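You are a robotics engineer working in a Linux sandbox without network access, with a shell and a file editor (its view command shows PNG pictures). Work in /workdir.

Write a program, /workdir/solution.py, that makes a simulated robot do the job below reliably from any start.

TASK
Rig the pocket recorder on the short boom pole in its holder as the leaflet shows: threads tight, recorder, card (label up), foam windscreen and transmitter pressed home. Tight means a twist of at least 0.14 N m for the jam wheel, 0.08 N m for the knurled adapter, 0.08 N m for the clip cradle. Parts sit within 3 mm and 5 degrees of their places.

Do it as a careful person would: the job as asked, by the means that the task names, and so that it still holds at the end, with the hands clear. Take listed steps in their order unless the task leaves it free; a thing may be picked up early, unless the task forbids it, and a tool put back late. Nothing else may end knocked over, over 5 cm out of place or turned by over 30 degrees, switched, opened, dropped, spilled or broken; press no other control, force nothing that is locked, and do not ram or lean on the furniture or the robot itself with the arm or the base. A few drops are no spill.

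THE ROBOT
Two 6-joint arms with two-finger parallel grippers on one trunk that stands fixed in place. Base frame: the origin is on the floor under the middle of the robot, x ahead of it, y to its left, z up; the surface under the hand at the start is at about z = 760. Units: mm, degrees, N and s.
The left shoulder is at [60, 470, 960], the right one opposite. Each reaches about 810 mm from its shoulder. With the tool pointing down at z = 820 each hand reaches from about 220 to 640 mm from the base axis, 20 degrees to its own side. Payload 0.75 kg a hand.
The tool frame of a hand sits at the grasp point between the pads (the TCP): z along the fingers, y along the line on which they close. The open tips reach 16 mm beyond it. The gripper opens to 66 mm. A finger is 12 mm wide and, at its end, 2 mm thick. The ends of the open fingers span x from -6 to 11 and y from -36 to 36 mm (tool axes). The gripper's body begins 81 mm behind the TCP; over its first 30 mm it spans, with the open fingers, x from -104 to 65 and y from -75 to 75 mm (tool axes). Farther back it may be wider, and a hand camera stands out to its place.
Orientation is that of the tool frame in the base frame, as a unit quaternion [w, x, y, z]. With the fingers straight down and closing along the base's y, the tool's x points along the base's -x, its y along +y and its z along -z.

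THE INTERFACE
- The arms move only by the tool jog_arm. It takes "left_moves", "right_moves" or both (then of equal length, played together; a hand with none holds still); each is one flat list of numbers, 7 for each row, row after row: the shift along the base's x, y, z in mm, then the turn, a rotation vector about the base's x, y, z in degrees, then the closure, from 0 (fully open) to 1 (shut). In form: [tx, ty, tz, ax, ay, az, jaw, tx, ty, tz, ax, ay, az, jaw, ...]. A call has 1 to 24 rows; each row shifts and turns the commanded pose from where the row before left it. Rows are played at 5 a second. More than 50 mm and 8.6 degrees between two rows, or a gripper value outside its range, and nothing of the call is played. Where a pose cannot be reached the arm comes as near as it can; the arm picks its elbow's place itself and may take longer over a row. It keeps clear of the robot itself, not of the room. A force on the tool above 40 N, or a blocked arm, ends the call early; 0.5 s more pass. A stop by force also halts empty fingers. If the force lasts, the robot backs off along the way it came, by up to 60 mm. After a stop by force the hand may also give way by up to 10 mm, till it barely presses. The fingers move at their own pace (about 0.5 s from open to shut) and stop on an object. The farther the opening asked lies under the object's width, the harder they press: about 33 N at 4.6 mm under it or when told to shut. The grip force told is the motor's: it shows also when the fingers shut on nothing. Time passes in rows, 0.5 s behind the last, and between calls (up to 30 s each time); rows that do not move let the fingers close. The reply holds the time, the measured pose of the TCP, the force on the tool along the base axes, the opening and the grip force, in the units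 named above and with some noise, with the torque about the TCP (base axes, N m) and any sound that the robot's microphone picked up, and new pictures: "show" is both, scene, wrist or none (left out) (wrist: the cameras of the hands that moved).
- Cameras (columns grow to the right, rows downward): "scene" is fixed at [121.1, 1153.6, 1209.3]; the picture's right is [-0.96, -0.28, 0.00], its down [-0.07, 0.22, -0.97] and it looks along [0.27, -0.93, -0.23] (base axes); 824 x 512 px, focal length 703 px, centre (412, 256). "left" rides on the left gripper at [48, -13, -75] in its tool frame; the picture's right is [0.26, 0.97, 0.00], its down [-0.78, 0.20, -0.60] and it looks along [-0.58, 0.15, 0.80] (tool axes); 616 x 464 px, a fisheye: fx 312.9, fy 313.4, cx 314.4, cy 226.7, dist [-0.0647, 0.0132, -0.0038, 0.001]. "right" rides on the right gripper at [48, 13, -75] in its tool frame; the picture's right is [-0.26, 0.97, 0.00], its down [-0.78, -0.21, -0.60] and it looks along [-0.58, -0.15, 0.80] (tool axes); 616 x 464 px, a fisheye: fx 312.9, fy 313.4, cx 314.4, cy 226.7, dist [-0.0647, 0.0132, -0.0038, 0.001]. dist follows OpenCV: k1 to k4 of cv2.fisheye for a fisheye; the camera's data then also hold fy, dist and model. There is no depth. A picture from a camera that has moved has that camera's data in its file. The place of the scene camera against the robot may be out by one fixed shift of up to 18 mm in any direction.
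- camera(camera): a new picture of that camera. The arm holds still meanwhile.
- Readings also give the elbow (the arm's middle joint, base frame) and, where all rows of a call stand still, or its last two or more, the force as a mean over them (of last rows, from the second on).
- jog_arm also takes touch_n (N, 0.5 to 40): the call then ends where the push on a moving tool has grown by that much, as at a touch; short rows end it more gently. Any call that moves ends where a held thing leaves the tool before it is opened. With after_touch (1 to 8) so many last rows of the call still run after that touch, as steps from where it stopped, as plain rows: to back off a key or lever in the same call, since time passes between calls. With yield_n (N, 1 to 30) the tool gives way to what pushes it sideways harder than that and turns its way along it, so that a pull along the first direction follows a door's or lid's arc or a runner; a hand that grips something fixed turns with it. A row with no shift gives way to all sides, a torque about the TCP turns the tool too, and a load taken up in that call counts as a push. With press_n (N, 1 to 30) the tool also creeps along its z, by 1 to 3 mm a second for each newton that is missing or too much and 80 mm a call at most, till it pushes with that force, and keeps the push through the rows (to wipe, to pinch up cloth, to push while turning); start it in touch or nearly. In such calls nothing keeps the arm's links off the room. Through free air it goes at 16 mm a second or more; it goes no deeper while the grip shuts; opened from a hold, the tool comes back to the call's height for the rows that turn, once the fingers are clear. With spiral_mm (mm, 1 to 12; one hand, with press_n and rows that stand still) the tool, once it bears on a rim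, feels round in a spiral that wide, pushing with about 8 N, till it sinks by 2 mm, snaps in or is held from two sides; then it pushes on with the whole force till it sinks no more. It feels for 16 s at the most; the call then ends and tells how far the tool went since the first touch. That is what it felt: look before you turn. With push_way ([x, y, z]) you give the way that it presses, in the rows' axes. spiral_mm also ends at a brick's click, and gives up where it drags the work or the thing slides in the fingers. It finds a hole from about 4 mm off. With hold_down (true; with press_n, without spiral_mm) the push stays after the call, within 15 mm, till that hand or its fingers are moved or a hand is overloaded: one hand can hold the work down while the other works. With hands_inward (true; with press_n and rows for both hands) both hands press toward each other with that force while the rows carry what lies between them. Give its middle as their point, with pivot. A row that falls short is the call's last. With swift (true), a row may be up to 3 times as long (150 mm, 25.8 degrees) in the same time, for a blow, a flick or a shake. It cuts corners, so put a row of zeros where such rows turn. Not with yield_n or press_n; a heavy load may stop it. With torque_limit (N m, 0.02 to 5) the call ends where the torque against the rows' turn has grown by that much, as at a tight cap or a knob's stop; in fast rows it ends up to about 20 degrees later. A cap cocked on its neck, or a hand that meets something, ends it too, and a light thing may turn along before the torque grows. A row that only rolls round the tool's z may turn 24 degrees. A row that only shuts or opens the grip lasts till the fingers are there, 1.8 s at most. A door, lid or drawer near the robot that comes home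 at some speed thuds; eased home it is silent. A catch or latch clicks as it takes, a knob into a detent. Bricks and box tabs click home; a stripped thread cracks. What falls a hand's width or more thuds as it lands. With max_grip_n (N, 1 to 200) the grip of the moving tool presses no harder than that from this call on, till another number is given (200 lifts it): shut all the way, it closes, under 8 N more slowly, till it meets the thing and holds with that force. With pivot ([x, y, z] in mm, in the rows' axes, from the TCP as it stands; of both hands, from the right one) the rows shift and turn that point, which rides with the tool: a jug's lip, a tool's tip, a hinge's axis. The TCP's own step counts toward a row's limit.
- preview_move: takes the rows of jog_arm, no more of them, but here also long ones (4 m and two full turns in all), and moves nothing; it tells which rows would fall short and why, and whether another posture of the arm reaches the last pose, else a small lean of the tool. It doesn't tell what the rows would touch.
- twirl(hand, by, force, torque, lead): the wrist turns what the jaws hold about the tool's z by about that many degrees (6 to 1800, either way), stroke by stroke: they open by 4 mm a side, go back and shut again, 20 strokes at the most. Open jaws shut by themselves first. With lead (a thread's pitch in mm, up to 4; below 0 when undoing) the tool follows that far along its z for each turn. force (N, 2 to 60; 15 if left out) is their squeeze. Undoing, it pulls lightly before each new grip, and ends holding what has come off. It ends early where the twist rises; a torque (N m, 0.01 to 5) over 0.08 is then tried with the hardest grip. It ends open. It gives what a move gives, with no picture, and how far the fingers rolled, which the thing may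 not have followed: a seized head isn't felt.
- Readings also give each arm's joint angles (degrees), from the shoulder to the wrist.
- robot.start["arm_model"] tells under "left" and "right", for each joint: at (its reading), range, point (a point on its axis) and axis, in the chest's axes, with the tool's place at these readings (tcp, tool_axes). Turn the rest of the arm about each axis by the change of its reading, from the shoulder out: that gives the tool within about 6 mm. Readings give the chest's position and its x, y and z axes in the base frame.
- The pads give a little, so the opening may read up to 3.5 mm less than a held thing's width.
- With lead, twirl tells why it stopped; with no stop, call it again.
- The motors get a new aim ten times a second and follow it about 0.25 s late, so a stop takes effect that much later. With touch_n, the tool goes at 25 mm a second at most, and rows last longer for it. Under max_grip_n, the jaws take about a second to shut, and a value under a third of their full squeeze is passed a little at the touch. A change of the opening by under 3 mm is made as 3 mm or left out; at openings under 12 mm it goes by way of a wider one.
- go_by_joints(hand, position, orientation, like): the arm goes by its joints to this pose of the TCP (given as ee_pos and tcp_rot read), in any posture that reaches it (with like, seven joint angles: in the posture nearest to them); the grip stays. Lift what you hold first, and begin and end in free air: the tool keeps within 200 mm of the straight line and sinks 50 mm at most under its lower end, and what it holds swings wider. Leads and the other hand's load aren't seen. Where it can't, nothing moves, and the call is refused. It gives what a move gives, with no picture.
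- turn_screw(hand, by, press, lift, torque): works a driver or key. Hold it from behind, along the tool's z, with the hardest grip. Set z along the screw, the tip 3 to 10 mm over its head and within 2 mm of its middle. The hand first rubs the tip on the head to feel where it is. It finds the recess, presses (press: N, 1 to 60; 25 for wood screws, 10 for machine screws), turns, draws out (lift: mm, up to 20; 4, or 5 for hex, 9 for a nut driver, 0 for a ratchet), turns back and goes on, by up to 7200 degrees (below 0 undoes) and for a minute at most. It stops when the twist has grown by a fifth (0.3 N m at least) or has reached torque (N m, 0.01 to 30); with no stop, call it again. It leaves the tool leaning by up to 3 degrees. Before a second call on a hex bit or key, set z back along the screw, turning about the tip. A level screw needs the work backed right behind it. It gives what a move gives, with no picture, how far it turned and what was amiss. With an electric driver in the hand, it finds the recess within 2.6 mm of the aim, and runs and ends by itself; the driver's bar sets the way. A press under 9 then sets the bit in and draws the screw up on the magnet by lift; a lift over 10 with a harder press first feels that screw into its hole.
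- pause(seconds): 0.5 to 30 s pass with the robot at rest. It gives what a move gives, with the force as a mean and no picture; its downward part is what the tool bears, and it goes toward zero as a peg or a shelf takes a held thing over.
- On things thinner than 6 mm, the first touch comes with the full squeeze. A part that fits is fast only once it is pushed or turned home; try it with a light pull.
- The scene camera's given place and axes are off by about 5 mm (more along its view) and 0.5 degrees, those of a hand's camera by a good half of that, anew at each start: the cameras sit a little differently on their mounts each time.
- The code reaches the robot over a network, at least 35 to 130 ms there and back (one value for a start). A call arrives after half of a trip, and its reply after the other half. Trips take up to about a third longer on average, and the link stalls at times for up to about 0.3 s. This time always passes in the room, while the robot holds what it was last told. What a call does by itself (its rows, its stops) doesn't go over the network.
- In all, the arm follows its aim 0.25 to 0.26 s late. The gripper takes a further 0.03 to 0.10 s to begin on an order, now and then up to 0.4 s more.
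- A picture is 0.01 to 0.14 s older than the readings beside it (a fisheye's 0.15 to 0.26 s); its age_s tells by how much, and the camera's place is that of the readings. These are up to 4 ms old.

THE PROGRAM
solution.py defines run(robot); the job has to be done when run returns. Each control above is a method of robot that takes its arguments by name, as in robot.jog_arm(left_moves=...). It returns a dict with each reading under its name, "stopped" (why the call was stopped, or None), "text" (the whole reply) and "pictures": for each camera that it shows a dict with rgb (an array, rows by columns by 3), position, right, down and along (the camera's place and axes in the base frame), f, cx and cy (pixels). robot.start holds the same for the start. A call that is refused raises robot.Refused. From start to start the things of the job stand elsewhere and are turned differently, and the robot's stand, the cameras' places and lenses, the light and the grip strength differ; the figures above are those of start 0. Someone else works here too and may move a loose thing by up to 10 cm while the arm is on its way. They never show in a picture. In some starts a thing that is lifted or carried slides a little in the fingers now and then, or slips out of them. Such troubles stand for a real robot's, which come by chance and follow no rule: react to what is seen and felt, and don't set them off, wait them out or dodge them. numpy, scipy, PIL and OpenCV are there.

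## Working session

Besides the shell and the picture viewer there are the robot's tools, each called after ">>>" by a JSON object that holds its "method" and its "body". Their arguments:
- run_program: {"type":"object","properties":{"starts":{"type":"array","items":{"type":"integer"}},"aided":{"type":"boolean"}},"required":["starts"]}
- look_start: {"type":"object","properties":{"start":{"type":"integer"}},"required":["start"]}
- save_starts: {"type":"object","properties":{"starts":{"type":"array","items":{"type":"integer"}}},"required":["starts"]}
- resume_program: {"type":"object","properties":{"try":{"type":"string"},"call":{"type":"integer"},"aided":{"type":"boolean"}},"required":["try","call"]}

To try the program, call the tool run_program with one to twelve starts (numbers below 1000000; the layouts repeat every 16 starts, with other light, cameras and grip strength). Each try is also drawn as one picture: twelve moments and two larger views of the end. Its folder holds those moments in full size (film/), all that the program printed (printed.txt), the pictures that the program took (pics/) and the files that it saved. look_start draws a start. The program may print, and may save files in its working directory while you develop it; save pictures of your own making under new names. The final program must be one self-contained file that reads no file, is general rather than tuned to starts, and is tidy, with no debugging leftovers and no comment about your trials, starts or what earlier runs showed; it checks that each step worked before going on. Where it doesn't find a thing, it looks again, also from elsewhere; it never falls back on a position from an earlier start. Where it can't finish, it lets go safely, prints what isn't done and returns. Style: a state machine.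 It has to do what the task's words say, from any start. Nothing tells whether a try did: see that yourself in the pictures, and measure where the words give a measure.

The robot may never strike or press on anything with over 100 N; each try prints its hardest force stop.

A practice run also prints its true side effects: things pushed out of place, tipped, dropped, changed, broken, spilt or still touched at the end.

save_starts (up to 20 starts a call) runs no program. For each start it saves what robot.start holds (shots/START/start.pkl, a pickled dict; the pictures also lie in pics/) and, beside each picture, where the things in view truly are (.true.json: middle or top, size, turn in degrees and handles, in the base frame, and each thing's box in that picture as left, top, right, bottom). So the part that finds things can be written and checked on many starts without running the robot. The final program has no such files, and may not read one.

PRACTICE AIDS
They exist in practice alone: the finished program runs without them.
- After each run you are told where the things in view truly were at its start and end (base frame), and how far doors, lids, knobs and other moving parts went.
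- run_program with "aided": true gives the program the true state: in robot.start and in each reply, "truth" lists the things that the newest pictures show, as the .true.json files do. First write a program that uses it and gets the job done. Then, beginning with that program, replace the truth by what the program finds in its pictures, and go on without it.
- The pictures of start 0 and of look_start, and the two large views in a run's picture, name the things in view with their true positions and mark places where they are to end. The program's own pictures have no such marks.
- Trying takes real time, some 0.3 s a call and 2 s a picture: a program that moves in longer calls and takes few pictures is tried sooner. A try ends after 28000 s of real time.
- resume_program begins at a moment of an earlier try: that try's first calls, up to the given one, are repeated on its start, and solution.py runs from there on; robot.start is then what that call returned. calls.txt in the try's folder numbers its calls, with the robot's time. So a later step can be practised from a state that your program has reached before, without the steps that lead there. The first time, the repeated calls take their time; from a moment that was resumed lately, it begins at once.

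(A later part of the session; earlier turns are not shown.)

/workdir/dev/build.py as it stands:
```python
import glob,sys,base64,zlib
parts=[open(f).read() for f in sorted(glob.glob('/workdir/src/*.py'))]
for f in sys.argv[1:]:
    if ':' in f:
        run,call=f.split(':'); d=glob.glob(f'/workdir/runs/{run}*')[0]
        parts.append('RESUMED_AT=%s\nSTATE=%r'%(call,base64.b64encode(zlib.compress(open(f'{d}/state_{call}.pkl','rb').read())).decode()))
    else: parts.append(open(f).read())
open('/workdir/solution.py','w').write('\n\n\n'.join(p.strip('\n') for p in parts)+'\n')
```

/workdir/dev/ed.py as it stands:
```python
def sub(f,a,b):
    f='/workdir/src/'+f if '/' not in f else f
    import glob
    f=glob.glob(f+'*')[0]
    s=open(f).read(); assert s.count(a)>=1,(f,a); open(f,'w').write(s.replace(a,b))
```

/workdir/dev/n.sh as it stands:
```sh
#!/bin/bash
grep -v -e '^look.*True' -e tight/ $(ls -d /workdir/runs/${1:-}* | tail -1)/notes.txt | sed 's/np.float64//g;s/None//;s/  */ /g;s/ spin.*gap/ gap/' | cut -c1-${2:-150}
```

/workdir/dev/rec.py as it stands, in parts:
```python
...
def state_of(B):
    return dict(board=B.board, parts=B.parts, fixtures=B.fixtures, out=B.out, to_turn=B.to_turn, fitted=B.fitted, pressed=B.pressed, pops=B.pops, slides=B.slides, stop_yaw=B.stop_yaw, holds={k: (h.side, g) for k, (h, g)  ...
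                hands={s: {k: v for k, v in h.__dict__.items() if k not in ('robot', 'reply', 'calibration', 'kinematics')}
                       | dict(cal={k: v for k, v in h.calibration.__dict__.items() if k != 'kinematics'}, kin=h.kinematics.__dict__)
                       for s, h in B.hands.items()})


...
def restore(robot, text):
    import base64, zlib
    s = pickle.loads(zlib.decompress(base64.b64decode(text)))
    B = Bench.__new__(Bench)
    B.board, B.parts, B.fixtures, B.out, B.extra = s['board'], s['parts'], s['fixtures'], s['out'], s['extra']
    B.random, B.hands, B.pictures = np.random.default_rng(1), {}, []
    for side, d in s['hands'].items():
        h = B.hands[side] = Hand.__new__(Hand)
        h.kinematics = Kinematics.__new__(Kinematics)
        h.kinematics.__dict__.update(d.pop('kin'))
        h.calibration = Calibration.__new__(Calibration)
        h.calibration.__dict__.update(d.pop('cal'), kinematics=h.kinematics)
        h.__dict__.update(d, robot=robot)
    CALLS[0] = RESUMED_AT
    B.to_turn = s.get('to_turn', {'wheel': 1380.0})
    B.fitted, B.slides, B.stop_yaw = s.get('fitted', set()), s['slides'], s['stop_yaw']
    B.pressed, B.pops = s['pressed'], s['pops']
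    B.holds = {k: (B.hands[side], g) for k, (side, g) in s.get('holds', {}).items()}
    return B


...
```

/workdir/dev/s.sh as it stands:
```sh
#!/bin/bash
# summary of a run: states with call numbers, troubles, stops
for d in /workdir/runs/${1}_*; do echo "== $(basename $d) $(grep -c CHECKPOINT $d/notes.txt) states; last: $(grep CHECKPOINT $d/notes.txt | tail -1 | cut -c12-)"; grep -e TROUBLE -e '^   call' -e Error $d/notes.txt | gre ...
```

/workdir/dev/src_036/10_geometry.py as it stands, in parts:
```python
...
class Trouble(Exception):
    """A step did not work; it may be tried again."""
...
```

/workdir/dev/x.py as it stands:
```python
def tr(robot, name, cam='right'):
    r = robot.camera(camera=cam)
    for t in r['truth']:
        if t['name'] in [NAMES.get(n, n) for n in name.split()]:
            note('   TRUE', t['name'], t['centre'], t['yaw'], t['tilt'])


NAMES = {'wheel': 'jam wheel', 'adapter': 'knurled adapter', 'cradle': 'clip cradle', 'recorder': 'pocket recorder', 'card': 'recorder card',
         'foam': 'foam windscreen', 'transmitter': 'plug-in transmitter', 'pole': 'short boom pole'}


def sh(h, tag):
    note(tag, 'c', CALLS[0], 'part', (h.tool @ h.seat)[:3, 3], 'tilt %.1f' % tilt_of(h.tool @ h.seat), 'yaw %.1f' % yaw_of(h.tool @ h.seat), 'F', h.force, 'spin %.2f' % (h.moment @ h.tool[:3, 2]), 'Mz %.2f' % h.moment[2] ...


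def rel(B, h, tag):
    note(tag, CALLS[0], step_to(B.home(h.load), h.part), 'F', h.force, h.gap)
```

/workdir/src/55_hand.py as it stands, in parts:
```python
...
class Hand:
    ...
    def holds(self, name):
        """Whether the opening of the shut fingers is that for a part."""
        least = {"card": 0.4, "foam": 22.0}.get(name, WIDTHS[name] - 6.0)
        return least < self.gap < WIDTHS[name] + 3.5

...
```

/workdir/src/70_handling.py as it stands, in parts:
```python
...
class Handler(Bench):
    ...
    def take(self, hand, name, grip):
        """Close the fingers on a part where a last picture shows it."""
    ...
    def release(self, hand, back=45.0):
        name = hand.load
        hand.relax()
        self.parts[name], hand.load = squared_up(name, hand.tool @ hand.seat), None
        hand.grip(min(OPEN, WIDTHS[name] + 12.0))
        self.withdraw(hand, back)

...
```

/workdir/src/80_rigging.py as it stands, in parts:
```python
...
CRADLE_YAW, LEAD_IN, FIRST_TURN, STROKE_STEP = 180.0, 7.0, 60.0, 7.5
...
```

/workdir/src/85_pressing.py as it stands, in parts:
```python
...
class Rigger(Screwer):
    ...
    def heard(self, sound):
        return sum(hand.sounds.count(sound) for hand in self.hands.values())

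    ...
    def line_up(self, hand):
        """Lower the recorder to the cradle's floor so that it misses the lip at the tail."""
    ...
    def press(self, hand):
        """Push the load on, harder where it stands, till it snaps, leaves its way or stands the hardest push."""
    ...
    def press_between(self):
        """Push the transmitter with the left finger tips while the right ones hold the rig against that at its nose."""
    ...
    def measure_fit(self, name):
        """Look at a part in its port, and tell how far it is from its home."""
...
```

>>> {"method": "run_program", "body": {"starts": [4,6,7], "aided": true}}

```text
start 4: the program ran to its end; ended at 1673 s after 1077 calls; force stops 1, the hardest at 40 N; side effects: none; picture: runs/038_start4/film.png
truly, at the start (base frame, mm): jam wheel middle [335.0, 183.0, 776.0], turned -141.0 degrees; knurled adapter middle [260.0, 136.0, 780.0], turned 18.0 degrees; clip cradle middle [276.0, 324.0, 791.0], turned -11.0 degrees; pocket recorder middle [414.0, -220.0, 786.0], turned 142.0 degrees; recorder card middle [288.0, -330.0, 789.0], turned -90.0 degrees; foam windscreen middle [438.0, -350.0, 792.0], turned -90.0 degrees; plug-in transmitter middle [275.0, -210.0, 779.0], turned -90.0 degrees; work board middle [363.0, -50.0, 773.0], turned -90.0 degrees; fur windscreen middle [570.0, -73.0, 812.0], turned 12.0 degrees; short boom pole middle [438.0, 108.0, 821.0], turned -180.0 degrees; card flap middle [672.0, -116.0, 836.0], turned to 0.9 degrees (shut 0.0, open 140.0); audio recorder middle [659.0, -105.0, 801.0], turned 12.0 degrees; lock wheel middle [676.0, -54.0, 800.0], turned to 0.0 degrees (shut 0.0, open 180.0); recorder cradle middle [683.0, -100.0, 800.0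], turned 12.0 degrees; leaflet middle [624.0, 291.0, 893.0], turned -88.0 degrees; microphone cable middle [714.0, 1.0, 810.0]
truly, at the end (base frame, mm): jam wheel middle [445.0, -48.0, 861.0], turned -74.0 degrees; knurled adapter middle [445.0, -48.0, 878.0], turned 97.0 degrees; clip cradle middle [444.0, -46.0, 902.0], turned -172.0 degrees; pocket recorder middle [446.0, -57.0, 918.0], turned -173.0 degrees; recorder card middle [430.0, -83.0, 919.0], turned 97.0 degrees; foam windscreen middle [456.0, -137.0, 918.0], turned -173.0 degrees; plug-in transmitter middle [437.0, 11.0, 922.0], turned -173.0 degrees; rail clamp middle [570.0, -580.0, 798.0], slid to -0.0 (shut -35.0, open 135.0); desk stand clutch middle [610.0, -810.0, 886.0], turned to 0.0 degrees (shut 0.0, open 120.0); desk stand column middle [610.0, -810.0, 868.0], slid to -0.0 (shut 0.0, open 65.0); leaflet middle [624.0, 291.0, 893.0], turned -88.0 degrees
truly, parts that move: card flap turns from 0 (shut) to 140 (open) degrees: 0.9 at the start, 0.9 to 0.9 on the way, 0.9 at the end; lock wheel turns from 0 (shut) to 180 (open) degrees: 0 at the start, 0 to 0 on the way, 0 at the end; rail clamp slides from -35 (shut) to 135 (open) mm: -0 at the start, -0 to -0 on the way, -0 at the end; desk stand clutch turns from 0 (shut) to 120 (open) degrees: 0 at the start, 0 to 0 on the way, 0 at the end; desk stand column slides from 0 (shut) to 65 (open) mm: -0 at the start, -0 to -0 on the way, -0 at the end; clapper stick turns from 0 (shut) to 45 (open) degrees: 0 at the start, 0 to 0 on the way, 0 at the end; big lock collar turns from 0 (shut) to 120 (open) degrees: 0 at the start, 0 to 0 on the way, 0 at the end; small lock collar turns from 0 (shut) to 120 (open) degrees: 0 at the start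, 0 to 0 on the way, 0 at the end
leave the rig tight: the cradle is not at its stop
The recorder is rigged.

start 6: the program ran to its end; ended at 1438 s after 943 calls; force stops 0; side effects: none; picture: runs/038_start6/film.png
truly, at the start (base frame, mm): jam wheel middle [323.0, -220.0, 776.0], turned -96.0 degrees; knurled adapter middle [352.0, 64.0, 780.0], turned 8.0 degrees; clip cradle middle [359.0, 142.0, 790.0], turned -86.0 degrees; pocket recorder middle [469.0, -306.0, 786.0], turned 23.0 degrees; recorder card middle [338.0, -430.0, 789.0], turned -90.0 degrees; foam windscreen middle [488.0, -450.0, 792.0], turned -90.0 degrees; plug-in transmitter middle [325.0, -310.0, 779.0], turned -90.0 degrees; short boom pole middle [488.0, 8.0, 821.0], turned -180.0 degrees; work board middle [413.0, -150.0, 773.0], turned -90.0 degrees; fur windscreen middle [625.0, -177.0, 812.0], turned 11.0 degrees; leaflet middle [684.0, 187.0, 893.0], turned -89.0 degrees; level rocker middle [699.0, -210.0, 837.0], turned to -0.0 degrees (shut 0.0, open 8.0)
truly, at the end (base frame, mm): jam wheel middle [490.0, -149.0, 861.0], turned 39.0 degrees; knurled adapter middle [490.0, -149.0, 878.0], turned -177.0 degrees; clip cradle middle [489.0, -147.0, 902.0], turned -172.0 degrees; pocket recorder middle [491.0, -158.0, 918.0], turned -172.0 degrees; recorder card middle [475.0, -184.0, 919.0], turned 98.0 degrees; foam windscreen middle [502.0, -237.0, 918.0], turned -172.0 degrees; plug-in transmitter middle [482.0, -90.0, 922.0], turned -172.0 degrees
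truly, parts that move: level rocker turns from 0 (shut) to 8 (open) degrees: -0 at the start, -0 to -0 on the way, -0 at the end; rail clamp slides from -35 (shut) to 135 (open) mm: -0 at the start, -0 to -0 on the way, -0 at the end; lock wheel turns from 0 (shut) to 180 (open) degrees: 0 at the start, 0 to 0 on the way, 0 at the end; big lock collar turns from 0 (shut) to 120 (open) degrees: 0 at the start, 0 to 0 on the way, 0 at the end; small lock collar turns from 0 (shut) to 120 (open) degrees: 0 at the start, 0 to 0 on the way, 0 at the end; cable tie strap turns from 0 (shut) to 80 (open) degrees: -0 at the start, -0 to -0 on the way, -0 at the end; record key slides from 0 (shut) to 1 (open) mm: -0 at the start, -0 to -0 on the way, -0 at the end; play key slides from 0 (shut) to 1 (open) mm: -0 at the start, -0 to -0 on the way, -0 at the end
The recorder is rigged.

start 7: the program ran to its end; ended at 1697 s after 1096 calls; force stops 0; side effects: none; picture: runs/038_start7/film.png
truly, at the start (base frame, mm): jam wheel middle [325.0, 307.0, 776.0], turned -74.0 degrees; knurled adapter middle [328.0, 252.0, 780.0], turned -84.0 degrees; clip cradle middle [361.0, 25.0, 791.0], turned 137.0 degrees; pocket recorder middle [416.0, -212.0, 786.0], turned -152.0 degrees; recorder card middle [338.0, -330.0, 789.0], turned -90.0 degrees; foam windscreen middle [488.0, -350.0, 792.0], turned -90.0 degrees; plug-in transmitter middle [325.0, -210.0, 779.0], turned -90.0 degrees; short boom pole middle [488.0, 107.0, 821.0], turned 180.0 degrees; work board middle [413.0, -50.0, 773.0], turned -90.0 degrees; fur windscreen middle [617.0, -95.0, 812.0], turned 10.0 degrees; leaflet middle [680.0, 268.0, 893.0], turned -90.0 degrees; card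 flap middle [718.0, -140.0, 836.0], turned to 0.9 degrees (shut 0.0, open 140.0); audio recorder middle [705.0, -129.0, 801.0], turned 10.0 degrees
truly, at the end (base frame, mm): jam wheel middle [494.0, -49.0, 861.0], turned -13.0 degrees; knurled adapter middle [494.0, -49.0, 878.0], turned 66.0 degrees; clip cradle middle [494.0, -47.0, 902.0], turned -172.0 degrees; pocket recorder middle [495.0, -58.0, 918.0], turned -172.0 degrees; recorder card middle [480.0, -84.0, 919.0], turned 98.0 degrees; foam windscreen middle [506.0, -138.0, 918.0], turned -172.0 degrees; plug-in transmitter middle [486.0, 10.0, 922.0], turned -173.0 degrees; rail clamp middle [620.0, -580.0, 798.0], slid to -0.0 (shut -35.0, open 135.0); red wing screw middle [620.0, -637.0, 796.0], turned to 0.0 degrees (shut 0.0, open 120.0); desk stand clutch middle [660.0, -810.0, 886.0], turned to 0.0 degrees (shut 0.0, open 120.0); desk stand column middle [660.0, -810.0, 868.0], slid to -0.0 (shut 0.0, open 65.0)
truly, parts that move: card flap turns from 0 (shut) to 140 (open) degrees: 0.9 at the start, 0.9 to 0.9 on the way, 0.9 at the end; rail clamp slides from -35 (shut) to 135 (open) mm: -0 at the start, -0 to -0 on the way, -0 at the end; red wing screw turns from 0 (shut) to 120 (open) degrees: 0 at the start, 0 to 0 on the way, 0 at the end; desk stand clutch turns from 0 (shut) to 120 (open) degrees: 0 at the start, 0 to 0 on the way, 0 at the end; desk stand column slides from 0 (shut) to 65 (open) mm: -0 at the start, -0 to -0 on the way, -0 at the end; lock wheel turns from 0 (shut) to 180 (open) degrees: 0 at the start, 0 to 0 on the way, 0 at the end; cable tie strap turns from 0 (shut) to 80 (open) degrees: -0 at the start, -0 to -0 on the way, -0 at the end; stop key slides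 from 0 (shut) to 1 (open) mm: -0 at the start, -0 to -0 on the way, -0 at the end
press the card home: the card is not home
leave the rig tight: the cradle is not at its stop
The recorder is rigged.
```

```bash
cd /workdir/dev; ./s.sh 038; for s in 4 6 7; do echo "=== $s"; ./n.sh 038_start$s 170 | sed -n '/start the cradle/,/set in the recorder/p' | grep -v -e '^find' -e inspect -e refit| head -50; done
```

```text
== 038_start4 18 states; last: 1050 leave the rig tight t=1629
   call 1016 jog_arm stopped in row 3 (right hand): the force on the tool passed its limit at 40 N 
   call 1034 jog_arm stopped in row 4 (right hand): the arm was blocked (hand on something outside)
TROUBLE 1045 leave the rig tight the cradle is not at its stop
== 038_start6 17 states; last: 918 leave the rig tight t=1398
== 038_start7 19 states; last: 1067 leave the rig tight t=1654
TROUBLE 768 press the card home the card is not home
   call 1052 jog_arm stopped in row 4 (right hand): the arm was blocked (hand on something outside)
TROUBLE 1062 leave the rig tight the cradle is not at its stop
=== 4
CHECKPOINT 455 start the cradle t=744
stud [75.4 0.1 0.3] 0.54
plan cradle left grip [ 0. -0.3 -0.9] [ 0. -0.9 0.3] relay (array([-72.8, 21. , 3.5]), -117, 20)
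take cradle [ 1.1 0.1 -0.2 -0.1 -0.1 0.1] [ 0.2 0.4 -3.8]
plan cradle right grip [ 0. -0.4 -0.9] [-0. 0.9 -0.4] direct 
take cradle [ 0.6 0.5 0.9 -0.2 0.2 -0.3] [0.9 1.1 2.4]
over c 514 part [ 74.9 -0.3 122.4] tilt 0.3 yaw -172.9 F [ 2.7 3.9 -0.6] gap 57.8
plunged c 517 part [ 75. 0.8 118.7] tilt 0.6 yaw -173.0 F [-3. -2.9 4. ] gap 57.8
plunged c 520 part [ 75.1 0.9 118.9] tilt 0.8 yaw -172.9 F [-3.2 -3.5 3.9] gap 57.8
plunged c 523 part [ 75.1 1. 118.8] tilt 0.9 yaw -173.0 F [2.9 2.8 6.7] gap 57.8
turned c 524 part [ 76.7 1.4 118.1] tilt 0.3 yaw 127.3 F [-6.2 -7. 2.8] gap 57.8
pulled c 527 part [ 75.8 0.7 118.6] tilt 0.7 yaw 127.1 F [ 4.2 5.8 -8.4] gap 57.8
 TRUE clip cradle [440.0, -48.0, 907.0] 128.0 0
CHECKPOINT 531 tighten the cradle t=873
look 67 call 537 right False [-0.1 0.1 -1.2 -0.1 0.1 0. ]
height cradle [ 76.2 1. 117.4] 127.5 0.53
crank right lean 25 left 1427.5124300397313
crank 545 1428 20.6 2.0 7.1 -4.7 [-5.4 -4.7 -0.2]
crank 549 1342 19.3 2.0 -2.4 3.3 [ 6.8 9. -0.4]
crank 565 1110 13.1 2.0 3.7 -2.0 [-3.9 -6. -1. ]
crank 572 984 16.9 2.0 -3.2 1.8 [6.8 8.9 0.6]
crank 577 915 12.8 2.0 3.5 0.4 [ 6.2 6.8 -0.2]
crank 588 753 13.3 2.0 3.3 -1.4 [-4. -6.2 -0.7]
crank 612 382 14.5 2.0 3.7 -1.1 [-4.8 -5.9 0.3]
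crank 636 11 1.8 2.0 -0.9 -0.0 [-23. -25.8 7.7]
crank 637 10 -0.5 4.5 -1.0 -0.1 [-14.6 -13.3 1.8]
crank 638 10 0.2 7.0 -0.9 -0.1 [-15.3 -12.1 2.9]
crank 639 10 0.6 9.5 -0.7 -0.2 [-13.7 -8.8 3.8]
crank 640 9 1.4 12.0 -0.9 -0.7 [-16.8 -13.3 -0.3]
crank 641 8 5.0 14.5 4.2 -4.1 [-16.3 -8.6 0. ]
crank 642 3 6.6 14.5 5.1 -5.3 [-19.7 -13.5 3.2]
crank 643 -4 4.8 2.0 -0.7 -4.3 [-21.4 -25.2 8.7]
crank 644 -8 8.9 2.0 3.2 -7.9 [-19.7 -23.3 10.5]
crank 645 -17 18.0 2.0 6.3 -12.8 [-18.3 -22.6 12.8]
crank 646 -35 10.2 2.0 -7.6 -0.6 [-6.7 -6.9 0.1]
crank 648 -59 0.3 2.0 -0.3 0.6 [-16.5 -13.4 1.5]
crank 649 -60 -0.1 4.5 0.1 0.4 [-9.7 -3.4 -5.2]
crank 650 -60 0.1 7.0 0.1 0.4 [-5.7 5.5 -4.2]
crank 651 -60 0.4 9.5 0.4 -0.0 [-12.4 1.3 -5.3]
crank 652 -60 0.5 12.0 1.1 -0.0 [-11.7 6.3 -1. ]
crank 653 -61 0.3 14.5 1.1 -0.1 [-16.3 3.7 -0.3]
height cradle [ 76.7 1.5 113.5] -172.8 0.6
 TRUE knurled adapter [440.0, -49.0, 878.0] 96.0 0
 TRUE clip cradle [440.0, -46.0, 902.0] -173.0 0
CHECKPOINT 663 set in the recorder t=1039
=== 6
CHECKPOINT 378 start the cradle t=616
stud [75.2 0.2 0.1] 0.53
plan cradle left grip [ 0. -0.2 -1. ] [ 0. -1. 0.2] relay (array([-72.9, 183.8, 3.5]), -70, 20)
take cradle [ 1.5 0.8 -0. 0.2 -0.1 0.1] [ 0.7 -0.2 2.4]
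plan cradle right grip [ 0. -0.2 -1. ] [-0. 1. -0.2] direct 
take cradle [-0.1 1.3 0.4 0.2 0.2 0. ] [-0.6 0.5 1.7]
over c 435 part [ 75.5 0.4 122.4] tilt 0.2 yaw -173.1 F [-1.7 -1.9 -1.1] gap 57.7
plunged c 438 part [ 77.2 1. 119.1] tilt 1.0 yaw -173.0 F [-1.8 -1. 5.2] gap 57.7
plunged c 441 part [ 75.2 0.8 121. ] tilt 5.7 yaw -174.7 F [ 0.1 -0.6 4.1] gap 57.7
plunged c 444 part [ 75.2 0.8 120.9] tilt 5.9 yaw -173.6 F [-0.1 -0.8 7.5] gap 57.7
over c 453 part [ 74.7 0.3 122.2] tilt 0.3 yaw -172.7 F [-1.4 -0.8 -0.8] gap 57.7
plunged c 456 part [ 75.7 -0.7 117.2] tilt 0.4 yaw -172.3 F [-8.7 -6.2 3.4] gap 57.7
plunged c 459 part [ 75.7 -0.7 117.3] tilt 0.5 yaw -173.0 F [-6. -3.9 3. ] gap 57.7
turned c 460 part [ 74.8 -0.6 116.9] tilt 0.1 yaw 127.4 F [2.4 2.1 6.3] gap 57.7
pulled c 463 part [ 74.8 -0.5 117.1] tilt 0.3 yaw 127.4 F [ 4. 3.9 -7.4] gap 57.7
 TRUE clip cradle [490.0, -148.0, 907.0] 128.0 0
CHECKPOINT 467 tighten the cradle t=754
height cradle [ 76.2 0.3 117.8] 128.1 0.65
crank right lean 15 left 1428.073041182464
crank 481 1428 16.2 2.0 6.6 -0.7 [-6.9 -5.6 -0.1]
crank 482 1412 19.1 2.0 4.1 -1.0 [-7.9 -5.9 -1.8]
crank 486 1332 18.4 2.0 -2.6 2.5 [9.4 7. 0.8]
crank 505 1049 16.7 2.0 4.2 -0.2 [-8.3 -5.3 -0.9]
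crank 525 725 12.2 2.0 4.0 -0.7 [-5.7 -5.9 -1.1]
crank 532 607 18.8 2.0 -2.7 3.1 [11. 6.8 1.3]
crank 555 251 17.9 2.0 -4.1 2.9 [10.2 7.5 0.4]
crank 572 15 0.5 2.0 1.1 -0.4 [-22.2 -19.3 7.2]
crank 573 15 -0.3 4.5 1.0 -0.3 [-9.5 -8.2 4.2]
crank 574 15 0.3 7.0 1.0 -0.3 [-13.9 -10.3 1.5]
crank 575 15 0.2 9.5 1.0 -0.3 [-15.2 -13.1 -1.2]
crank 576 15 0.2 12.0 1.2 -0.3 [-17.4 -13.6 -1.5]
crank 577 15 0.3 14.5 1.3 -0.6 [-18.1 -13.1 1.2]
look 64 call 583 right False [-0.1 -0.1 -0.2 -0.1 0. -0. ]
height cradle [ 76.2 1.6 112.7] -172.0 0.5
 TRUE knurled adapter [489.0, -150.0, 878.0] -177.0 0
 TRUE clip cradle [489.0, -147.0, 902.0] -172.0 0
CHECKPOINT 587 set in the recorder t=903
=== 7
CHECKPOINT 451 start the cradle t=752
stud [74.7 -0.2 0.6] 0.57
plan cradle right grip [ 0. -0.6 -0.8] [-0. 0.8 -0.6] direct 
take cradle [-0.6 -1.9 -3.2 -0.4 0.2 -0.5] [-2.3 -3.2 -0.1]
over c 487 part [ 74.8 -0.2 122.1] tilt 0.3 yaw -172.7 F [-3.1 -2.5 -1.6] gap 57.8
plunged c 490 part [ 74.5 0.5 118.2] tilt 0.8 yaw -172.3 F [-4.9 -3.1 1.8] gap 57.8
plunged c 493 part [ 74.4 0.4 118.3] tilt 1.1 yaw -172.3 F [ 5.6 3.3 -0.3] gap 57.8
plunged c 496 part [ 74.4 0.4 118.2] tilt 1.1 yaw -172.4 F [-7.6 -5. 1.7] gap 57.8
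turned c 497 part [ 76.1 0.9 117.8] tilt 0.5 yaw 126.2 F [-4.8 -6.9 2.7] gap 57.8
pulled c 500 part [ 74.9 0.4 118.4] tilt 0.7 yaw 125.6 F [ 6.6 7.9 -9.8] gap 57.8
 TRUE clip cradle [490.0, -49.0, 907.0] 126.0 0
CHECKPOINT 504 tighten the cradle t=832
height cradle [ 75.5 0.5 117.1] 125.7 0.61
crank right lean 30 left 1425.7088285036277
crank 518 1426 18.4 2.0 6.3 -1.9 [-6. -6.5 -0.9]
crank 522 1346 18.4 2.0 -3.8 1.5 [6.4 8.1 0.5]
crank 526 1286 11.9 2.0 3.6 1.6 [ 7.8 7. -0.1]
crank 527 1274 13.9 2.0 3.2 2.1 [7.3 6.7 0.1]
crank 545 976 16.5 2.0 -1.9 4.2 [ 7.4 7. -0.7]
crank 546 959 15.0 2.0 -1.1 3.4 [7.4 8.1 0.5]
crank 548 930 12.2 2.0 3.7 1.8 [6.9 6.8 0. ]
crank 549 918 13.5 2.0 3.7 1.5 [ 7.4 6.7 -0.5]
crank 550 904 15.1 2.0 3.7 0.9 [ 6.5 6.6 -0.5]
crank 571 568 12.9 2.0 4.2 1.7 [7.1 6.8 0. ]
crank 572 555 13.4 2.0 3.6 1.3 [ 7. 6.6 -0.5]
crank 594 205 11.7 2.0 4.1 1.7 [ 7.8 7. -1.2]
crank 595 193 13.0 2.0 4.0 1.9 [ 6.2 6.6 -1.1]
crank 596 180 15.3 2.0 3.5 2.4 [ 6.3 5.8 -0.6]
crank 606 13 6.5 2.0 -4.2 2.2 [-16.1 -15.5 1.8]
crank 607 7 1.7 2.0 -2.7 1.0 [-21. -20.8 3.8]
crank 608 5 -1.4 4.5 -3.8 2.2 [-11. -5.5 3.7]
crank 609 6 -0.2 7.0 -3.8 2.2 [-13.7 -7.5 -1.2]
crank 610 7 0.1 9.5 -3.4 1.8 [-16.5 -9.8 -0.5]
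crank 611 7 0.9 12.0 -2.6 1.4 [-17.4 -7.5 0.3]
crank 612 6 2.5 14.5 0.4 -1.1 [-18.2 -7.9 -1.5]
crank 613 3 4.4 14.5 4.0 -4.1 [-18.5 -8.1 -0.5]
crank 614 -1 4.9 14.5 6.7 -5.9 [-19.6 -11.7 2.6]
crank 615 -6 12.2 14.5 9.9 -8.9 [-20.2 -12.7 6.2]
crank 616 -18 8.1 2.0 -8.4 -5.0 [-19.7 -10.7 3.5]
crank 618 -39 20.7 2.0 4.8 0.7 [-8. -7.1 0. ]
crank 619 -60 1.3 2.0 1.0 1.9 [-21.5 -18.8 4.3]
crank 620 -61 -0.9 4.5 1.5 1.4 [-11.5 -5.2 -2.1]
crank 621 -60 0.2 7.0 1.8 1.5 [-13.1 -2.9 1.9]
crank 622 -61 0.2 9.5 1.9 1.8 [-18.3 -5.9 0.4]
crank 623 -61 2.5 12.0 1.5 1.1 [-21.2 -6.8 0.2]
crank 624 -63 2.5 12.0 0.5 0.5 [-21.3 -4.4 0. ]
crank 625 -66 0.1 12.0 0.5 0.6 [-16.5 0.8 1.5]
crank 626 -66 1.4 14.5 0.7 0.3 [-18.1 2.9 -2.2]
height cradle [ 76.8 1.1 112.7] -172.3 0.59
 TRUE knurled adapter [490.0, -50.0, 878.0] 65.0 0
```

```bash
cd /workdir/dev; for s in 4; do echo "=== $s"; ./n.sh 038_start$s 170 | sed -n '/press the transmitter home/,$p' | grep -v -e '^find' -e inspect -e refit| head -90; done
```

```text
=== 4
CHECKPOINT 938 press the transmitter home t=1448
press 1.5 939 [-0.3 0.1 6.5 -0.2 0.1 0. ] F [ 9.9 11.9 -0.2] 18.8
press 1.5 940 [-0.2 0. 5.7 -0.2 0.3 -0.2] F [ 9.5 13.3 -1.5] 18.8
press 1.5 941 [-0.2 0.1 5.8 -0.3 0.1 -0.3] F [ 8.9 14.5 -1.8] 18.8
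press 2.5 942 [-0.1 0.2 5.4 -0.3 0.2 -0.3] F [ 5.6 10.9 -4.7] 18.8
press 3.5 943 [ 0.7 0.2 4.7 -0.2 0. -0.2] F [ 3.4 11. -4.5] 18.8
press 3.5 944 [ 0.7 0.3 4.6 -0.2 0. -0.1] F [ 1.7 7.8 -4.4] 18.8
press 4.5 945 [ 0.7 0.2 4.5 -0.5 0.5 -0.1] F [ 0.4 8.8 -2.4] 18.8
touch right [0. 1. 0.] [ 0. 0. -1.] 4.685421689382021
look 117 call 952 right False [ 0.2 0.1 -0.1 0. -0.1 -0. ]
touched [-1.2 2.5 -0. 0.7 -0. 0.6] [-3.7 -4.1 1. ]
touched [-0.4 2.8 0. 0.8 0. 0.4] [-0.8 -2.7 -0.4]
touch left [ 0.3 -1. 0. ] [ 1. 0.3 -0. ] 4.688801382991557
touched [ 0.4 -3.5 -0.2 -1. -0.5 1.1] [ 0.7 0.5 -0.9]
touched [-0.4 -3.7 -0.7 -0.9 -0.5 0.9] [ 2.3 0.3 -1.4]
between 966 4.5 [-1.2 2.4 -0.3] [-5.5 -2.7 2.3] [-0.9 -3.2 0.1] [-0.2 5.1 1.9]
between 968 7.0 [-1.2 2.6 -0.1] [ 1. -3.2 2.1] [-0.3 -2.8 0.1] [-4.6 12.1 -1.1]
between 970 9.5 [-1.2 2.7 0.1] [ 0.2 -7.8 -0.6] [ 0.9 -0.9 -1.6] [-5.2 12.1 0.4]
between 972 12.0 [-1.4 2.7 -0.1] [ -0.5 -11.2 0.8] [ 1.6 1. -1.7] [-4.3 14.3 3.6]
 call 974 jog_arm ['heard: snap']
between 974 14.5 [-1.8 2.2 -0.4] [ 5.2 -11.6 0.2] [ 1.7 3.2 -1.3] [-7. 18.5 3.6]
recorder [ 0. -0.9 0.2 -0.4 -0.6 -0. ] -171.1 0.68 stack [77. 0.8] 0.6
fit transmitter [-0.4 -0.2 1. 0.6 -0.3 -0.5] 0.9
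 TRUE clip cradle [440.0, -47.0, 902.0] -171.0 0
 TRUE plug-in transmitter [431.0, 10.0, 922.0] -171.0 90
CHECKPOINT 997 leave the rig tight t=1547
crank right lean 25 left 41.66997500568087
crank 1004 42 14.5 2.0 1.1 -3.6 [-3.9 -4.9 -0.7]
crank 1007 2 2.2 2.0 -1.9 -0.3 [-21.5 -24.5 7.7]
crank 1008 0 -0.4 4.5 -2.0 -0.4 [-13.3 -12.9 3.3]
crank 1009 0 0.1 7.0 -1.8 -0.3 [-12.6 -7. 3.5]
crank 1010 0 0.5 9.5 -1.9 -0.3 [-19.2 -14.9 1.6]
crank 1011 0 0.1 12.0 -1.7 -0.3 [-17.2 -10.1 1.6]
crank 1012 0 2.4 14.5 0.3 -1.8 [-20. -10.5 2. ]
crank 1013 -3 3.3 14.5 2.6 -3.7 [-19.8 -13.9 2.7]
crank 1014 -6 4.4 14.5 4.1 -5.1 [-19.7 -13.9 4.1]
crank 1015 -11 5.3 14.5 4.2 -5.4 [-20.5 -12. 4.1]
 call 1016 jog_arm stopped in row 3 (right hand): the force on the tool passed its limit at 40 N (the readings are from after the stop); the commanded pose is now the mea
crank 1017 -16 -8.8 2.0 -10.0 1.4 [-0.1 3.2 0.2]
crank 1018 -7 0.6 4.5 -10.4 2.2 [-11.1 -4.3 3.1]
crank 1019 -8 -0.1 7.0 -10.2 2.1 [-15.3 -5.1 -0.9]
crank 1020 -7 -0.3 9.5 -9.7 1.7 [-14.7 -3.9 -5.2]
crank 1021 -7 0.2 12.0 -9.5 1.7 [-16.7 -2.4 -4.2]
crank 1022 -7 1.6 14.5 -8.3 0.8 [-15.8 -0.7 -2.1]
crank 1023 -9 3.2 14.5 -5.3 -2.1 [-17.9 -3.7 -1.9]
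crank 1024 -12 2.1 14.5 -3.6 -3.2 [-17.1 -2.2 -0.5]
crank 1025 -14 4.2 14.5 -0.8 -5.3 [-18.3 -4.4 0.6]
crank 1026 -18 6.6 14.5 1.9 -8.1 [-18. -4.5 3.8]
crank 1027 -25 7.0 2.0 3.6 -10.2 [-20.1 -22.3 12.1]
crank 1028 -32 13.0 2.0 5.6 -14.0 [-19.7 -22.4 13.4]
crank 1029 -45 -2.5 2.0 -11.1 -5.8 [-9.4 -0.1 1.1]
crank 1030 -42 -9.2 4.5 -19.0 -1.6 [-7.8 6.3 0.2]
crank 1031 -33 -2.3 7.0 -17.5 -3.1 [-1.2 18.2 1.7]
crank 1032 -31 -1.8 9.5 -16.4 -4.2 [-10.8 9.6 -1.8]
crank 1033 -29 -0.3 12.0 -16.1 -4.4 [-9.5 12. -0.7]
 call 1034 jog_arm stopped in row 4 (right hand): the arm was blocked (hand on something outside); the commanded pose is now the measured one ['stopped in row 4 (right ha
crank 1035 -29 -0.1 14.5 -16.6 -5.3 [-0.6 -0.8 -0.3]
recorder [-1. -0.5 -0.4 -0.2 -0.8 -0. ] -153.9 0.61 stack [79. 1.4] 0.56
TROUBLE 1045 leave the rig tight the cradle is not at its stop
CHECKPOINT 1050 leave the rig tight t=1629
crank right lean 25 left 58.887611798574625
crank 1062 4 2.7 2.0 0.1 0.7 [-20.5 -26.1 6.7]
crank 1063 1 -0.3 4.5 0.1 0.6 [-9.4 -7. 4.7]
crank 1064 2 -0.1 7.0 0.1 0.6 [-10.1 -7.4 2.1]
crank 1065 2 0.6 9.5 0.2 0.7 [-12.6 -6.6 2.3]
crank 1066 1 0.7 12.0 0.8 0.4 [-18.2 -13.4 0.9]
crank 1067 0 1.1 14.5 1.7 -0.1 [-17.7 -12.4 1.4]
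recorder [-0.4 -1.2 0.2 0.1 0.1 -0. ] -172.7 0.72 stack [80.1 1.5] 0.64
```

```bash
cd /workdir/dev; for s in 6 7; do echo "=== $s"; ./n.sh 038_start$s 170 | sed -n '/press the transmitter home/,$p' | grep -v -e '^find' -e inspect -e refit| head -70; done
```

```text
=== 6
CHECKPOINT 860 press the transmitter home t=1303
press 1.5 861 [-0. 1.5 6.3 -0.3 0.2 -0.2] F [8.5 9.9 0.2] 18.9
press 2.5 862 [ 0.1 1.5 6.3 -0.5 0.1 -0.1] F [7.4 9.1 2.4] 18.9
press 3.5 863 [ 0.1 1.6 6. -0.4 0.1 -0. ] F [ 0.3 5.4 -1.7] 18.9
press 4.5 864 [-0. 1.4 5.7 -0.6 -0.2 -0.1] F [ 7.2 10.3 3.5] 18.9
touch right [0. 1. 0.] [ 0. 0. -1.] 4.685364103350797
look 113 call 871 right False [ 0.1 0.1 -0.2 -0.1 0. -0. ]
touched [-0.1 2.1 0.4 0. 0.1 0.1] [ 2.9 -2.2 -1.2]
touched [-0. 2. 0.3 0. 0.1 0.1] [ 0.4 -1.2 -0.2]
touch left [ 0.3 -1. 0. ] [ 0. -0. -1.] 4.688849913651201
look 114 call 880 left False [-0. -0.2 0.1 -0. -0. -0. ]
touched [ 0.1 -5.4 -0.9 -1.2 -0.4 1.4] [0.9 0.2 0.7]
touched [ 0.2 -5.3 -0.6 -1.2 -0.4 1.3] [ 2.7 -1.1 -0.5]
between 891 4.5 [0.3 2.1 0.1] [ 2.4 -2. -1.5] [ 1.1 -4.5 -0.1] [0.9 4.2 3.4]
between 893 7.0 [0.3 2.4 0.3] [-0.3 -5.4 -0.8] [ 0.1 -3.4 -0.5] [-6.6 15.5 4.5]
between 895 9.5 [-0. 2.5 0.2] [-2.7 -7.5 -1.7] [-0.7 -2.9 -0.8] [-6. 15.4 3.8]
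 call 897 jog_arm ['heard: snap']
between 897 12.0 [0. 2.4 0.1] [ -1. -10.5 -2.1] [ 2.7 0.9 -1.7] [-4.3 14. 1. ]
recorder [-0.5 -1.3 0.4 -0.1 0.1 0. ] -171.9 0.73 stack [76. 0.2] 0.7
fit transmitter [ 0.6 0.2 0.9 1. -0.7 -0.6] 0.78
 TRUE clip cradle [489.0, -147.0, 902.0] -172.0 0
 TRUE plug-in transmitter [481.0, -90.0, 922.0] -172.0 91
CHECKPOINT 918 leave the rig tight t=1398
crank right lean 15 left 40.16959919245221
crank 927 13 3.9 2.0 4.0 -3.4 [-15.9 -15.8 4.9]
crank 928 9 0.8 2.0 4.1 -3.0 [-20.7 -19.3 7.9]
crank 929 8 -0.4 4.5 3.7 -3.0 [-7.4 -8.1 5.9]
crank 930 9 0.2 7.0 3.6 -2.9 [-7.4 -8.3 3.2]
crank 931 9 0.3 9.5 3.4 -2.8 [-12.6 -12.3 2.4]
crank 932 8 0.7 12.0 3.3 -2.7 [-16.7 -14. 3.3]
crank 933 7 1.5 14.5 2.7 -2.6 [-16.6 -12.7 3.1]
recorder [-0.3 -1.2 0.4 -0.1 -0. -0. ] -172.0 0.7 stack [76.6 1.1] 0.73
=== 7
CHECKPOINT 966 press the transmitter home t=1488
press 1.5 967 [ 0.5 -1.7 7.2 -0.3 -0. -0.1] F [-7.9 7.6 -0.3] 18.9
press 1.5 968 [ 0.4 -1.7 5.9 -0.2 0. -0.1] F [-8.8 10.5 -0.3] 18.9
press 1.5 969 [ 0.1 -1.5 5.2 -0.4 -0. 0.1] F [-10. 12.4 -0.2] 18.9
press 1.5 970 [ 0.3 -1.7 4.6 -0.5 -0.2 0.2] F [-11.8 13. 0.8] 18.9
press 2.5 971 [ 0.3 -1.5 4.6 -0.6 -0.1 0.2] F [-3.3 7.4 0.4] 18.9
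press 3.5 972 [ 0.2 -1.5 4.2 -0.5 -0.2 0.1] F [0.4 4.9 3. ] 18.9
press 4.5 973 [ 0.5 -1.5 3.9 -0.5 -0.3 0.2] F [-10.6 15.3 1.9] 18.9
touch right [ 0. 1. -0.2] [-1. 0. -0.] 4.658851668314288
touched [-1.1 2.2 -0.2 -0.3 -0.2 0.6] [ 2.5 -1.9 -1.2]
touched [ 0.2 2.3 -0.4 -0.3 0. 0.2] [-1.4 -1. -0.5]
touch left [ 0.3 -1. 0. ] [ 0. -0. -1.] 4.691078751946923
look 133 call 987 left False [ 0.3 -0.1 0.1 -0. -0. 0. ]
touched [ 1.5 -3.1 0.8 -1.6 -0.4 1.3] [ 1. -0.3 -1.6]
touched [ 0.9 -2.7 0.3 -1.4 -0.5 1.1] [ 0.9 0.1 -0.1]
between 996 4.5 [-0.3 2.4 -0.6] [-6.3 -3.4 2.2] [-0.8 -2.3 -0.5] [1.4 4.9 1.9]
between 998 7.0 [-0.6 2.3 1. ] [ 5.6 -3.6 -0.1] [-0.4 -2.1 -0.5] [-6.2 10.8 2.8]
between 1000 9.5 [-0.1 2. 0.9] [-1.1 -6.9 -0.5] [ 0.1 -1. -0.9] [-7.3 14.5 1.9]
 call 1002 jog_arm ['heard: snap']
between 1002 12.0 [-0.1 1.8 0.7] [ 0.6 -9.8 -0.9] [ 2.6 3.6 -1.1] [-4.8 12.8 1.5]
recorder [ 0.2 -0.9 0.6 -0. -0.4 -0. ] -171.4 0.69 stack [77.9 0.6] 0.66
fit transmitter [ 0.5 0.3 0.4 -0.5 -0.4 -0.1] 0.75
 TRUE clip cradle [491.0, -47.0, 902.0] -171.0 0
 TRUE plug-in transmitter [483.0, 9.0, 922.0] -172.0 90
CHECKPOINT 1025 leave the rig tight t=1584
crank right lean 30 left 40.85959038301539
crank 1034 41 15.2 2.0 3.2 -2.5 [-4. -6. -0.2]
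crank 1036 12 11.8 2.0 -4.1 1.4 [-9.2 -9.1 0.5]
crank 1037 0 3.8 2.0 -6.3 1.8 [-21.7 -21.8 4.7]
crank 1038 -4 2.6 2.0 -3.7 -0.3 [-21.3 -21.6 5.8]
crank 1039 -7 -1.8 4.5 -5.4 1.3 [-14.2 -9. 6.7]
crank 1040 -5 -0.3 7.0 -5.5 1.6 [-14.1 -7.8 4.2]
crank 1041 -5 -0.6 9.5 -5.7 1.7 [-15.5 -5.2 1.1]
crank 1042 -4 0.7 12.0 -4.9 1.3 [-17.1 -8.3 -1.1]
crank 1043 -5 3.2 14.5 -1.5 -1.7 [-18.4 -5.6 -1.6]
crank 1044 -8 5.9 14.5 2.7 -5.0 [-19.4 -8.2 0.6]
crank 1045 -14 9.3 14.5 7.1 -8.7 [-19. -9.3 3.6]
crank 1046 -23 16.9 2.0 6.8 -12.6 [-19.8 -20.6 11.8]
crank 1047 -40 -5.1 2.0 -23.7 0.3 [-16.4 -10. 2. ]
crank 1048 -35 -4.0 4.5 -20.4 -2.0 [-2.5 11.6 0.3]
crank 1049 -31 -1.6 7.0 -19.3 -2.8 [-7.2 10.5 -0.7]
crank 1050 -29 -0.8 9.5 -18.4 -3.2 [-8.4 11.5 -1.3]
crank 1051 -28 -0.4 12.0 -17.7 -3.8 [-11.2 11.7 -1.1]
 call 1052 jog_arm stopped in row 4 (right hand): the arm was blocked (hand on something outside); the commanded pose is now the measured one ['stopped in row 4 (right ha
crank 1053 -28 1.1 14.5 -19.4 -4.4 [4. 6.3 3.2]
recorder [-0.3 -1.4 -0. -0.5 -0.3 -0. ] -153.7 0.54 stack [79.7 1.1] 0.66
TROUBLE 1062 leave the rig tight the cradle is not at its stop
CHECKPOINT 1067 leave the rig tight t=1654
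crank right lean 35 left 58.61800818693327
crank 1075 59 14.7 2.0 -2.1 -3.0 [-3.3 -5. 0.6]
crank 1077 30 12.2 2.0 -3.9 0.1 [-6.5 -6.7 -0.1]
crank 1079 7 7.7 2.0 -5.7 2.1 [-11.9 -8.6 0.6]
crank 1080 -1 4.7 2.0 -8.8 2.4 [-13.4 -10.7 -0.2]
crank 1081 -5 0.6 2.0 -8.9 2.3 [-16.9 -14.9 1.3]
crank 1082 -6 -0.4 4.5 -8.8 2.3 [-7.7 0.2 -0.6]
crank 1083 -6 -0.0 7.0 -8.6 2.4 [-10.1 -1. -1.3]
crank 1084 -5 -0.1 9.5 -8.4 2.2 [-10.3 0.9 -2.5]
crank 1085 -5 0.6 12.0 -7.7 1.7 [-13.1 1.2 -2.5]
crank 1086 -6 -0.2 14.5 -7.5 1.7 [-16. -1.7 -4.2]
recorder [-0.2 -1.2 0.4 -0.1 -0.5 -0. ] -172.2 0.52 stack [79.7 0.3] 0.65
```

```bash
cd /workdir/dev; ./n.sh 038_start7 170 | sed -n '/set in the card/,/set on the foam/p' | grep -v -e '^find' | head -70; grep -h '^crank [0-9]' ../runs/03[5-8]*/notes.txt | awk '$3>30 && $5>2' | head -40
```

```text
CHECKPOINT 692 set in the card t=1080
front 0.0
front 0.592436974789916
plan card right grip [ 0. 0. -1.] [-1. 0. -0.] direct 
refit card [-0.1 -0.7 -0. -1.4 0. -0.6] 0.6 1.0
take card [ 0.8 0.7 0.9 -0. -0. -0. ] [0.9 0.1 2.8]
inspect card [ 0.1 0.3 -0. -0. 0.4 -0.1] 0.64 0.36 1.1 TRUTH [-1.3 -1.5 0.2] tilt 1/1
inspect card [-0.2 0.1 -0.1 0. 0.1 -0.1] 0.94 0.37 1.1 TRUTH [-0.2 -0.1 0.6] tilt 89/90
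sight [ 0.9 0.3 -0.2 -0.1 -0. -0. ] 0.55 0.49
inspect card [-0. -0.2 -0. -0.3 0.2 -0.1] 0.81 0.38 1.1 TRUTH [ 0.2 -0. 0.7] tilt 89/90
sight [ 0.1 -0.1 0.1 -0. -0. -0. ] 0.56 0.47
inspect card [-0.3 0.4 -0.1 0.5 -0.4 0.1] 0.92 0.37 1.1 TRUTH [-0.4 0.1 0.6] tilt 90/90
sight [-0.2 -0.4 0.1 -0.1 -0. -0. ] 0.54 0.45
near 732 [ 0.6 0.2 29.3 -0.7 -0.7 -0. ] F [ 0.2 1.3 -1.8] 1.1
enter 0 0 733 [ 0.4 -1.3 25.9 -2.3 -2.1 -0.4] F [-0.5 -2.4 -2. ] 1.1
enter 0 0 734 [ 0.6 -0.9 25.9 -2.2 -2.2 0.2] F [ 1.5 1.2 -1.5] 1.1
enter 0.45 0 735 [ 0.3 -0.3 25.8 -2.1 -2. 0.1] F [ 0.7 2.2 -2.1] 1.1
enter 1.5 0 736 [ 2.2 -0.4 24.1 -2.1 -2.3 0.1] F [ 0.9 0.4 -0.5] 1.1
enter 1.5 0 737 [ 1.7 -0.6 22.9 -2.2 -1.9 0.1] F [-1.6 2.9 -1. ] 1.1
enter 1.5 0 738 [ 0.7 -0.2 22.2 -2.1 -1.6 0.3] F [-0.4 1.6 -1.4] 1.1
enter 1.5 0 739 [ 0.7 0.1 19.2 0.1 0. 0.3] F [-1. 2.1 2.4] 1.1
inspect card [-0. -0.2 0.1 0. -0.1 0. ] 0.99 0.16 1.1 TRUTH [0. 0.1 0.5] tilt 89/90
 TRUE recorder card [457.0, -87.0, 919.0] 98.0 90
CHECKPOINT 742 press the card home t=1155
press 0.75 743 [-0.2 0.1 16. 0. -0. 0. ] F [-3.3 -3.7 2.5] 1.1
press 0.75 744 [-0.2 0.2 13. 0. -0.1 -0.2] F [-3.3 -4.1 1.6] 1.1
press 0.75 745 [-0.2 0.2 9.7 -0.1 -0. -0.3] F [-4.1 -4. 1.3] 1.1
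press 0.75 746 [-0.4 0.2 7. -0.1 0. -0.2] F [-4.2 -3. 1.9] 1.1
press 0.75 747 [-0.2 0.1 4.8 -0.1 -0.2 -0.1] F [-5. -5.3 3.8] 1.1
press 0.75 748 [-0.2 0.2 2.8 -0. 0.1 0.1] F [-5.1 -4.3 2.8] 1.1
press 0.75 749 [-0.2 -0. 1.5 -0. 0.1 0.1] F [-5.9 -5.2 3.6] 1.1
press 0.75 750 [-0.2 0.1 1.2 0. 0.1 0.1] F [-6.8 -5.4 2.7] 1.1
press 1.75 751 [-0.2 0.3 1. 0. 0. -0. ] F [-5.5 -3.4 -0.9] 1.1
press 2.75 752 [-0.2 0.2 0.5 -0.1 0.1 -0. ] F [-2.6 2.2 -0.9] 1.1
 call 753 jog_arm ['heard: snap']
press 3.75 753 [-0.1 0.4 -0.4 0. 0.1 -0. ] F [-6.7 -4.9 2.6] 1.1
recorder [-0. -0.6 0.5 -0.2 -0.4 -0. ] -172.2 0.64 stack [76.7 1. ] 0.87
fit card [ 0.2 0.1 2.5 -0. 0.4 0.4] 0.58
TROUBLE 768 press the card home the card is not home
 TRUE clip cradle [490.0, -47.0, 902.0] -172.0 0
 TRUE recorder card [476.0, -84.0, 919.0] 98.0 90
CHECKPOINT 773 press the card home t=1200
recorder [-0.3 -1.2 0.1 -0.3 -0.2 -0. ] -172.2 0.62 stack [76.8 0.6] 0.61
fit card [-0.2 -0. 1.4 -0.1 -0.1 0.4] 0.86
refit card [-0.3 0.1 -0.5 -0.1 0.1 0.2] 0.83 0.45
take card [-0. -0.8 0.1 -0.1 0.2 -0. ] [-2.2 -4. 2.5]
press 0.75 793 [-0.8 0.1 0.4 -0.1 -0.1 0.2] F [-7.8 -6.6 2.6] 1.1
press 1.75 794 [-0.7 0.1 0.3 -0.1 -0.1 0. ] F [-5.9 -2. 0.5] 1.1
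press 2.75 795 [-0.7 0.1 0.3 -0.1 -0. 0. ] F [-6.1 -1.8 0.1] 1.1
press 3.75 796 [-0.7 0.1 0.2 -0.1 0. -0.1] F [-5.9 -0.4 -1.9] 1.1
press 4.75 797 [-0.6 0. -0. -0.1 -0. -0.1] F [-11.3 -7.8 3.2] 1.1
press 5.75 798 [-0.6 0.2 -0.2 -0. -0. -0.1] F [-9.3 -1.6 0.1] 1.1
press 6.75 799 [-0.5 0.2 -0.3 -0. -0. -0.1] F [-10.6 -2. 0.8] 1.1
press 7.75 800 [-0.3 0.3 -0.5 -0.1 -0.1 -0.1] F [-13.5 -6.1 -0.7] 1.1
press 8.75 801 [-0.2 0.1 -0.8 0. -0.1 -0.1] F [-16.5 -9.4 3.2] 1.1
press 9.75 802 [-0.1 0.2 -1.1 0. -0.1 -0.2] F [-16.8 -7.4 1. ] 1.1
recorder [-0.6 -1.1 0. -0.3 0.4 0. ] -171.3 0.55 stack [77.2 0.3] 0.61
fit card [-0.9 0.6 0.6 -0.3 0. 0.2] 0.8
 TRUE clip cradle [491.0, -47.0, 902.0] -171.0 0
 TRUE recorder card [478.0, -84.0, 919.0] 98.0 90
CHECKPOINT 819 keep the rig tight t=1273
CHECKPOINT 820 set on the foam t=1273
crank 542 62 1.0 4.5 [ 41.4  12.8 141.6] [-1.8  1.5  3.9]
crank 543 61 2.6 7.0 [ 42.   10.9 141.4] [4.7 9.2 1.7]
crank 544 58 3.3 9.5 [ 41.2   8.1 140.7] [3.7 8.7 1.8]
crank 545 55 2.4 12.0 [ 40.    6.1 139.7] [3.3 8.6 2.6]
crank 546 53 2.4 14.5 [ 39.1   4.2 139.2] [2.4 7.6 3.6]
```

```bash
cd /workdir/dev; cat > e.py <<'EOF'
from ed import sub
sub('80', 'CRADLE_YAW, LEAD_IN, FIRST_TURN, STROKE_STEP = 180.0, 7.0, 60.0, 7.5', 'CRADLE_YAW, FIRST_TURN, STROKE_STEP = 180.0, 60.0, 7.5')
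sub('80', 'yaws = [CRADLE_YAW + LEAD_IN] if', 'yaws = [CRADLE_YAW] if')
sub('80', 'CRADLE_FLOOR + 15.0]), 7.0, 14.5', 'CRADLE_FLOOR + 15.0]), 7.0, 9.5')
sub('80', '(12.0 if force == 2.0 else 2.0)', '(2.0 if force > 2.0 else 12.0 if left > 20.0 else 7.0)')
sub('85', 'self.fitted, self.pressed, self.pops = set(), set(), 0', 'self.fitted, self.snapped, self.pressed, self.pops = set(), set(), set(), 0')
sub('85', '''        if name not in self.fitted:
            way =''', '''        if name not in self.fitted:
            self.snapped.discard(name)
            way =''')
sub('85', '''        (hand, grip), snaps, again = self.holds[name], self.heard("snap"), name in self.fitted
        if not hand.load:
            self.measure_fit(name)
            if name != "transmitter":
                self.fitted.discard(name)
                self.take(hand, name, grip)
        if hand.load:
            if name == "recorder":
                self.line_up(hand)
            self.press(hand)
            self.release(hand)
        self.fitted.add(name)
        if name == "transmitter" and self.heard("snap") == snaps:
            self.press_between()
        if self.measure_fit(name) > (2.5 if self.heard("snap") > snaps else 1.0 if again else -np.inf):
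            raise Trouble("the %s is not home" % name)
        self.pressed.add(name)
''', '''        (hand, grip), snaps, again = self.holds[name], self.heard("snap"), name in self.fitted
        if hand.load or not self.is_home(name, False):
            if not hand.load and name != "transmitter":
                self.fitted.discard(name)
                self.take(hand, name, grip)
            if hand.load:
                if name == "recorder":
                    self.line_up(hand)
                self.press(hand)
                self.release(hand)
            self.fitted.add(name)
            if name == "transmitter" and self.heard("snap") == snaps:
                self.press_between()
            if self.heard("snap") > snaps:
                self.snapped.add(name)
            if not self.is_home(name, again):
                raise Trouble("the %s is not home" % name)
        self.pressed.add(name)
''')
sub('85', '''    def press_home(self, name):''', '''    def is_home(self, name, pressed_twice):
        """A part is home if it has snapped and looks so; without the snap only after two pushes, and if it is very near."""
        return self.measure_fit(name) < (2.5 if name in self.snapped else 1.2 if pressed_twice else -np.inf)

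    def press_home(self, name):''')
sub('85', '''            self.pressed.discard("recorder")
''', '''            self.pressed.discard("recorder")
            self.snapped.discard("recorder")
''')
EOF
python e.py; sed -i "s/pressed=B.pressed, /pressed=B.pressed, snapped=B.snapped, /; s/B.pressed, B.pops = s\['pressed'\], s\['pops'\]/B.pressed, B.pops, B.snapped = s['pressed'], s['pops'], s.get('snapped', set())/" rec.py; python build.py rec.py x.py; cat ed.py
```

```text
def sub(f,a,b):
    f='/workdir/src/'+f if '/' not in f else f
    import glob
    f=glob.glob(f+'*')[0]
    s=open(f).read(); assert s.count(a)>=1,(f,a); open(f,'w').write(s.replace(a,b))
```

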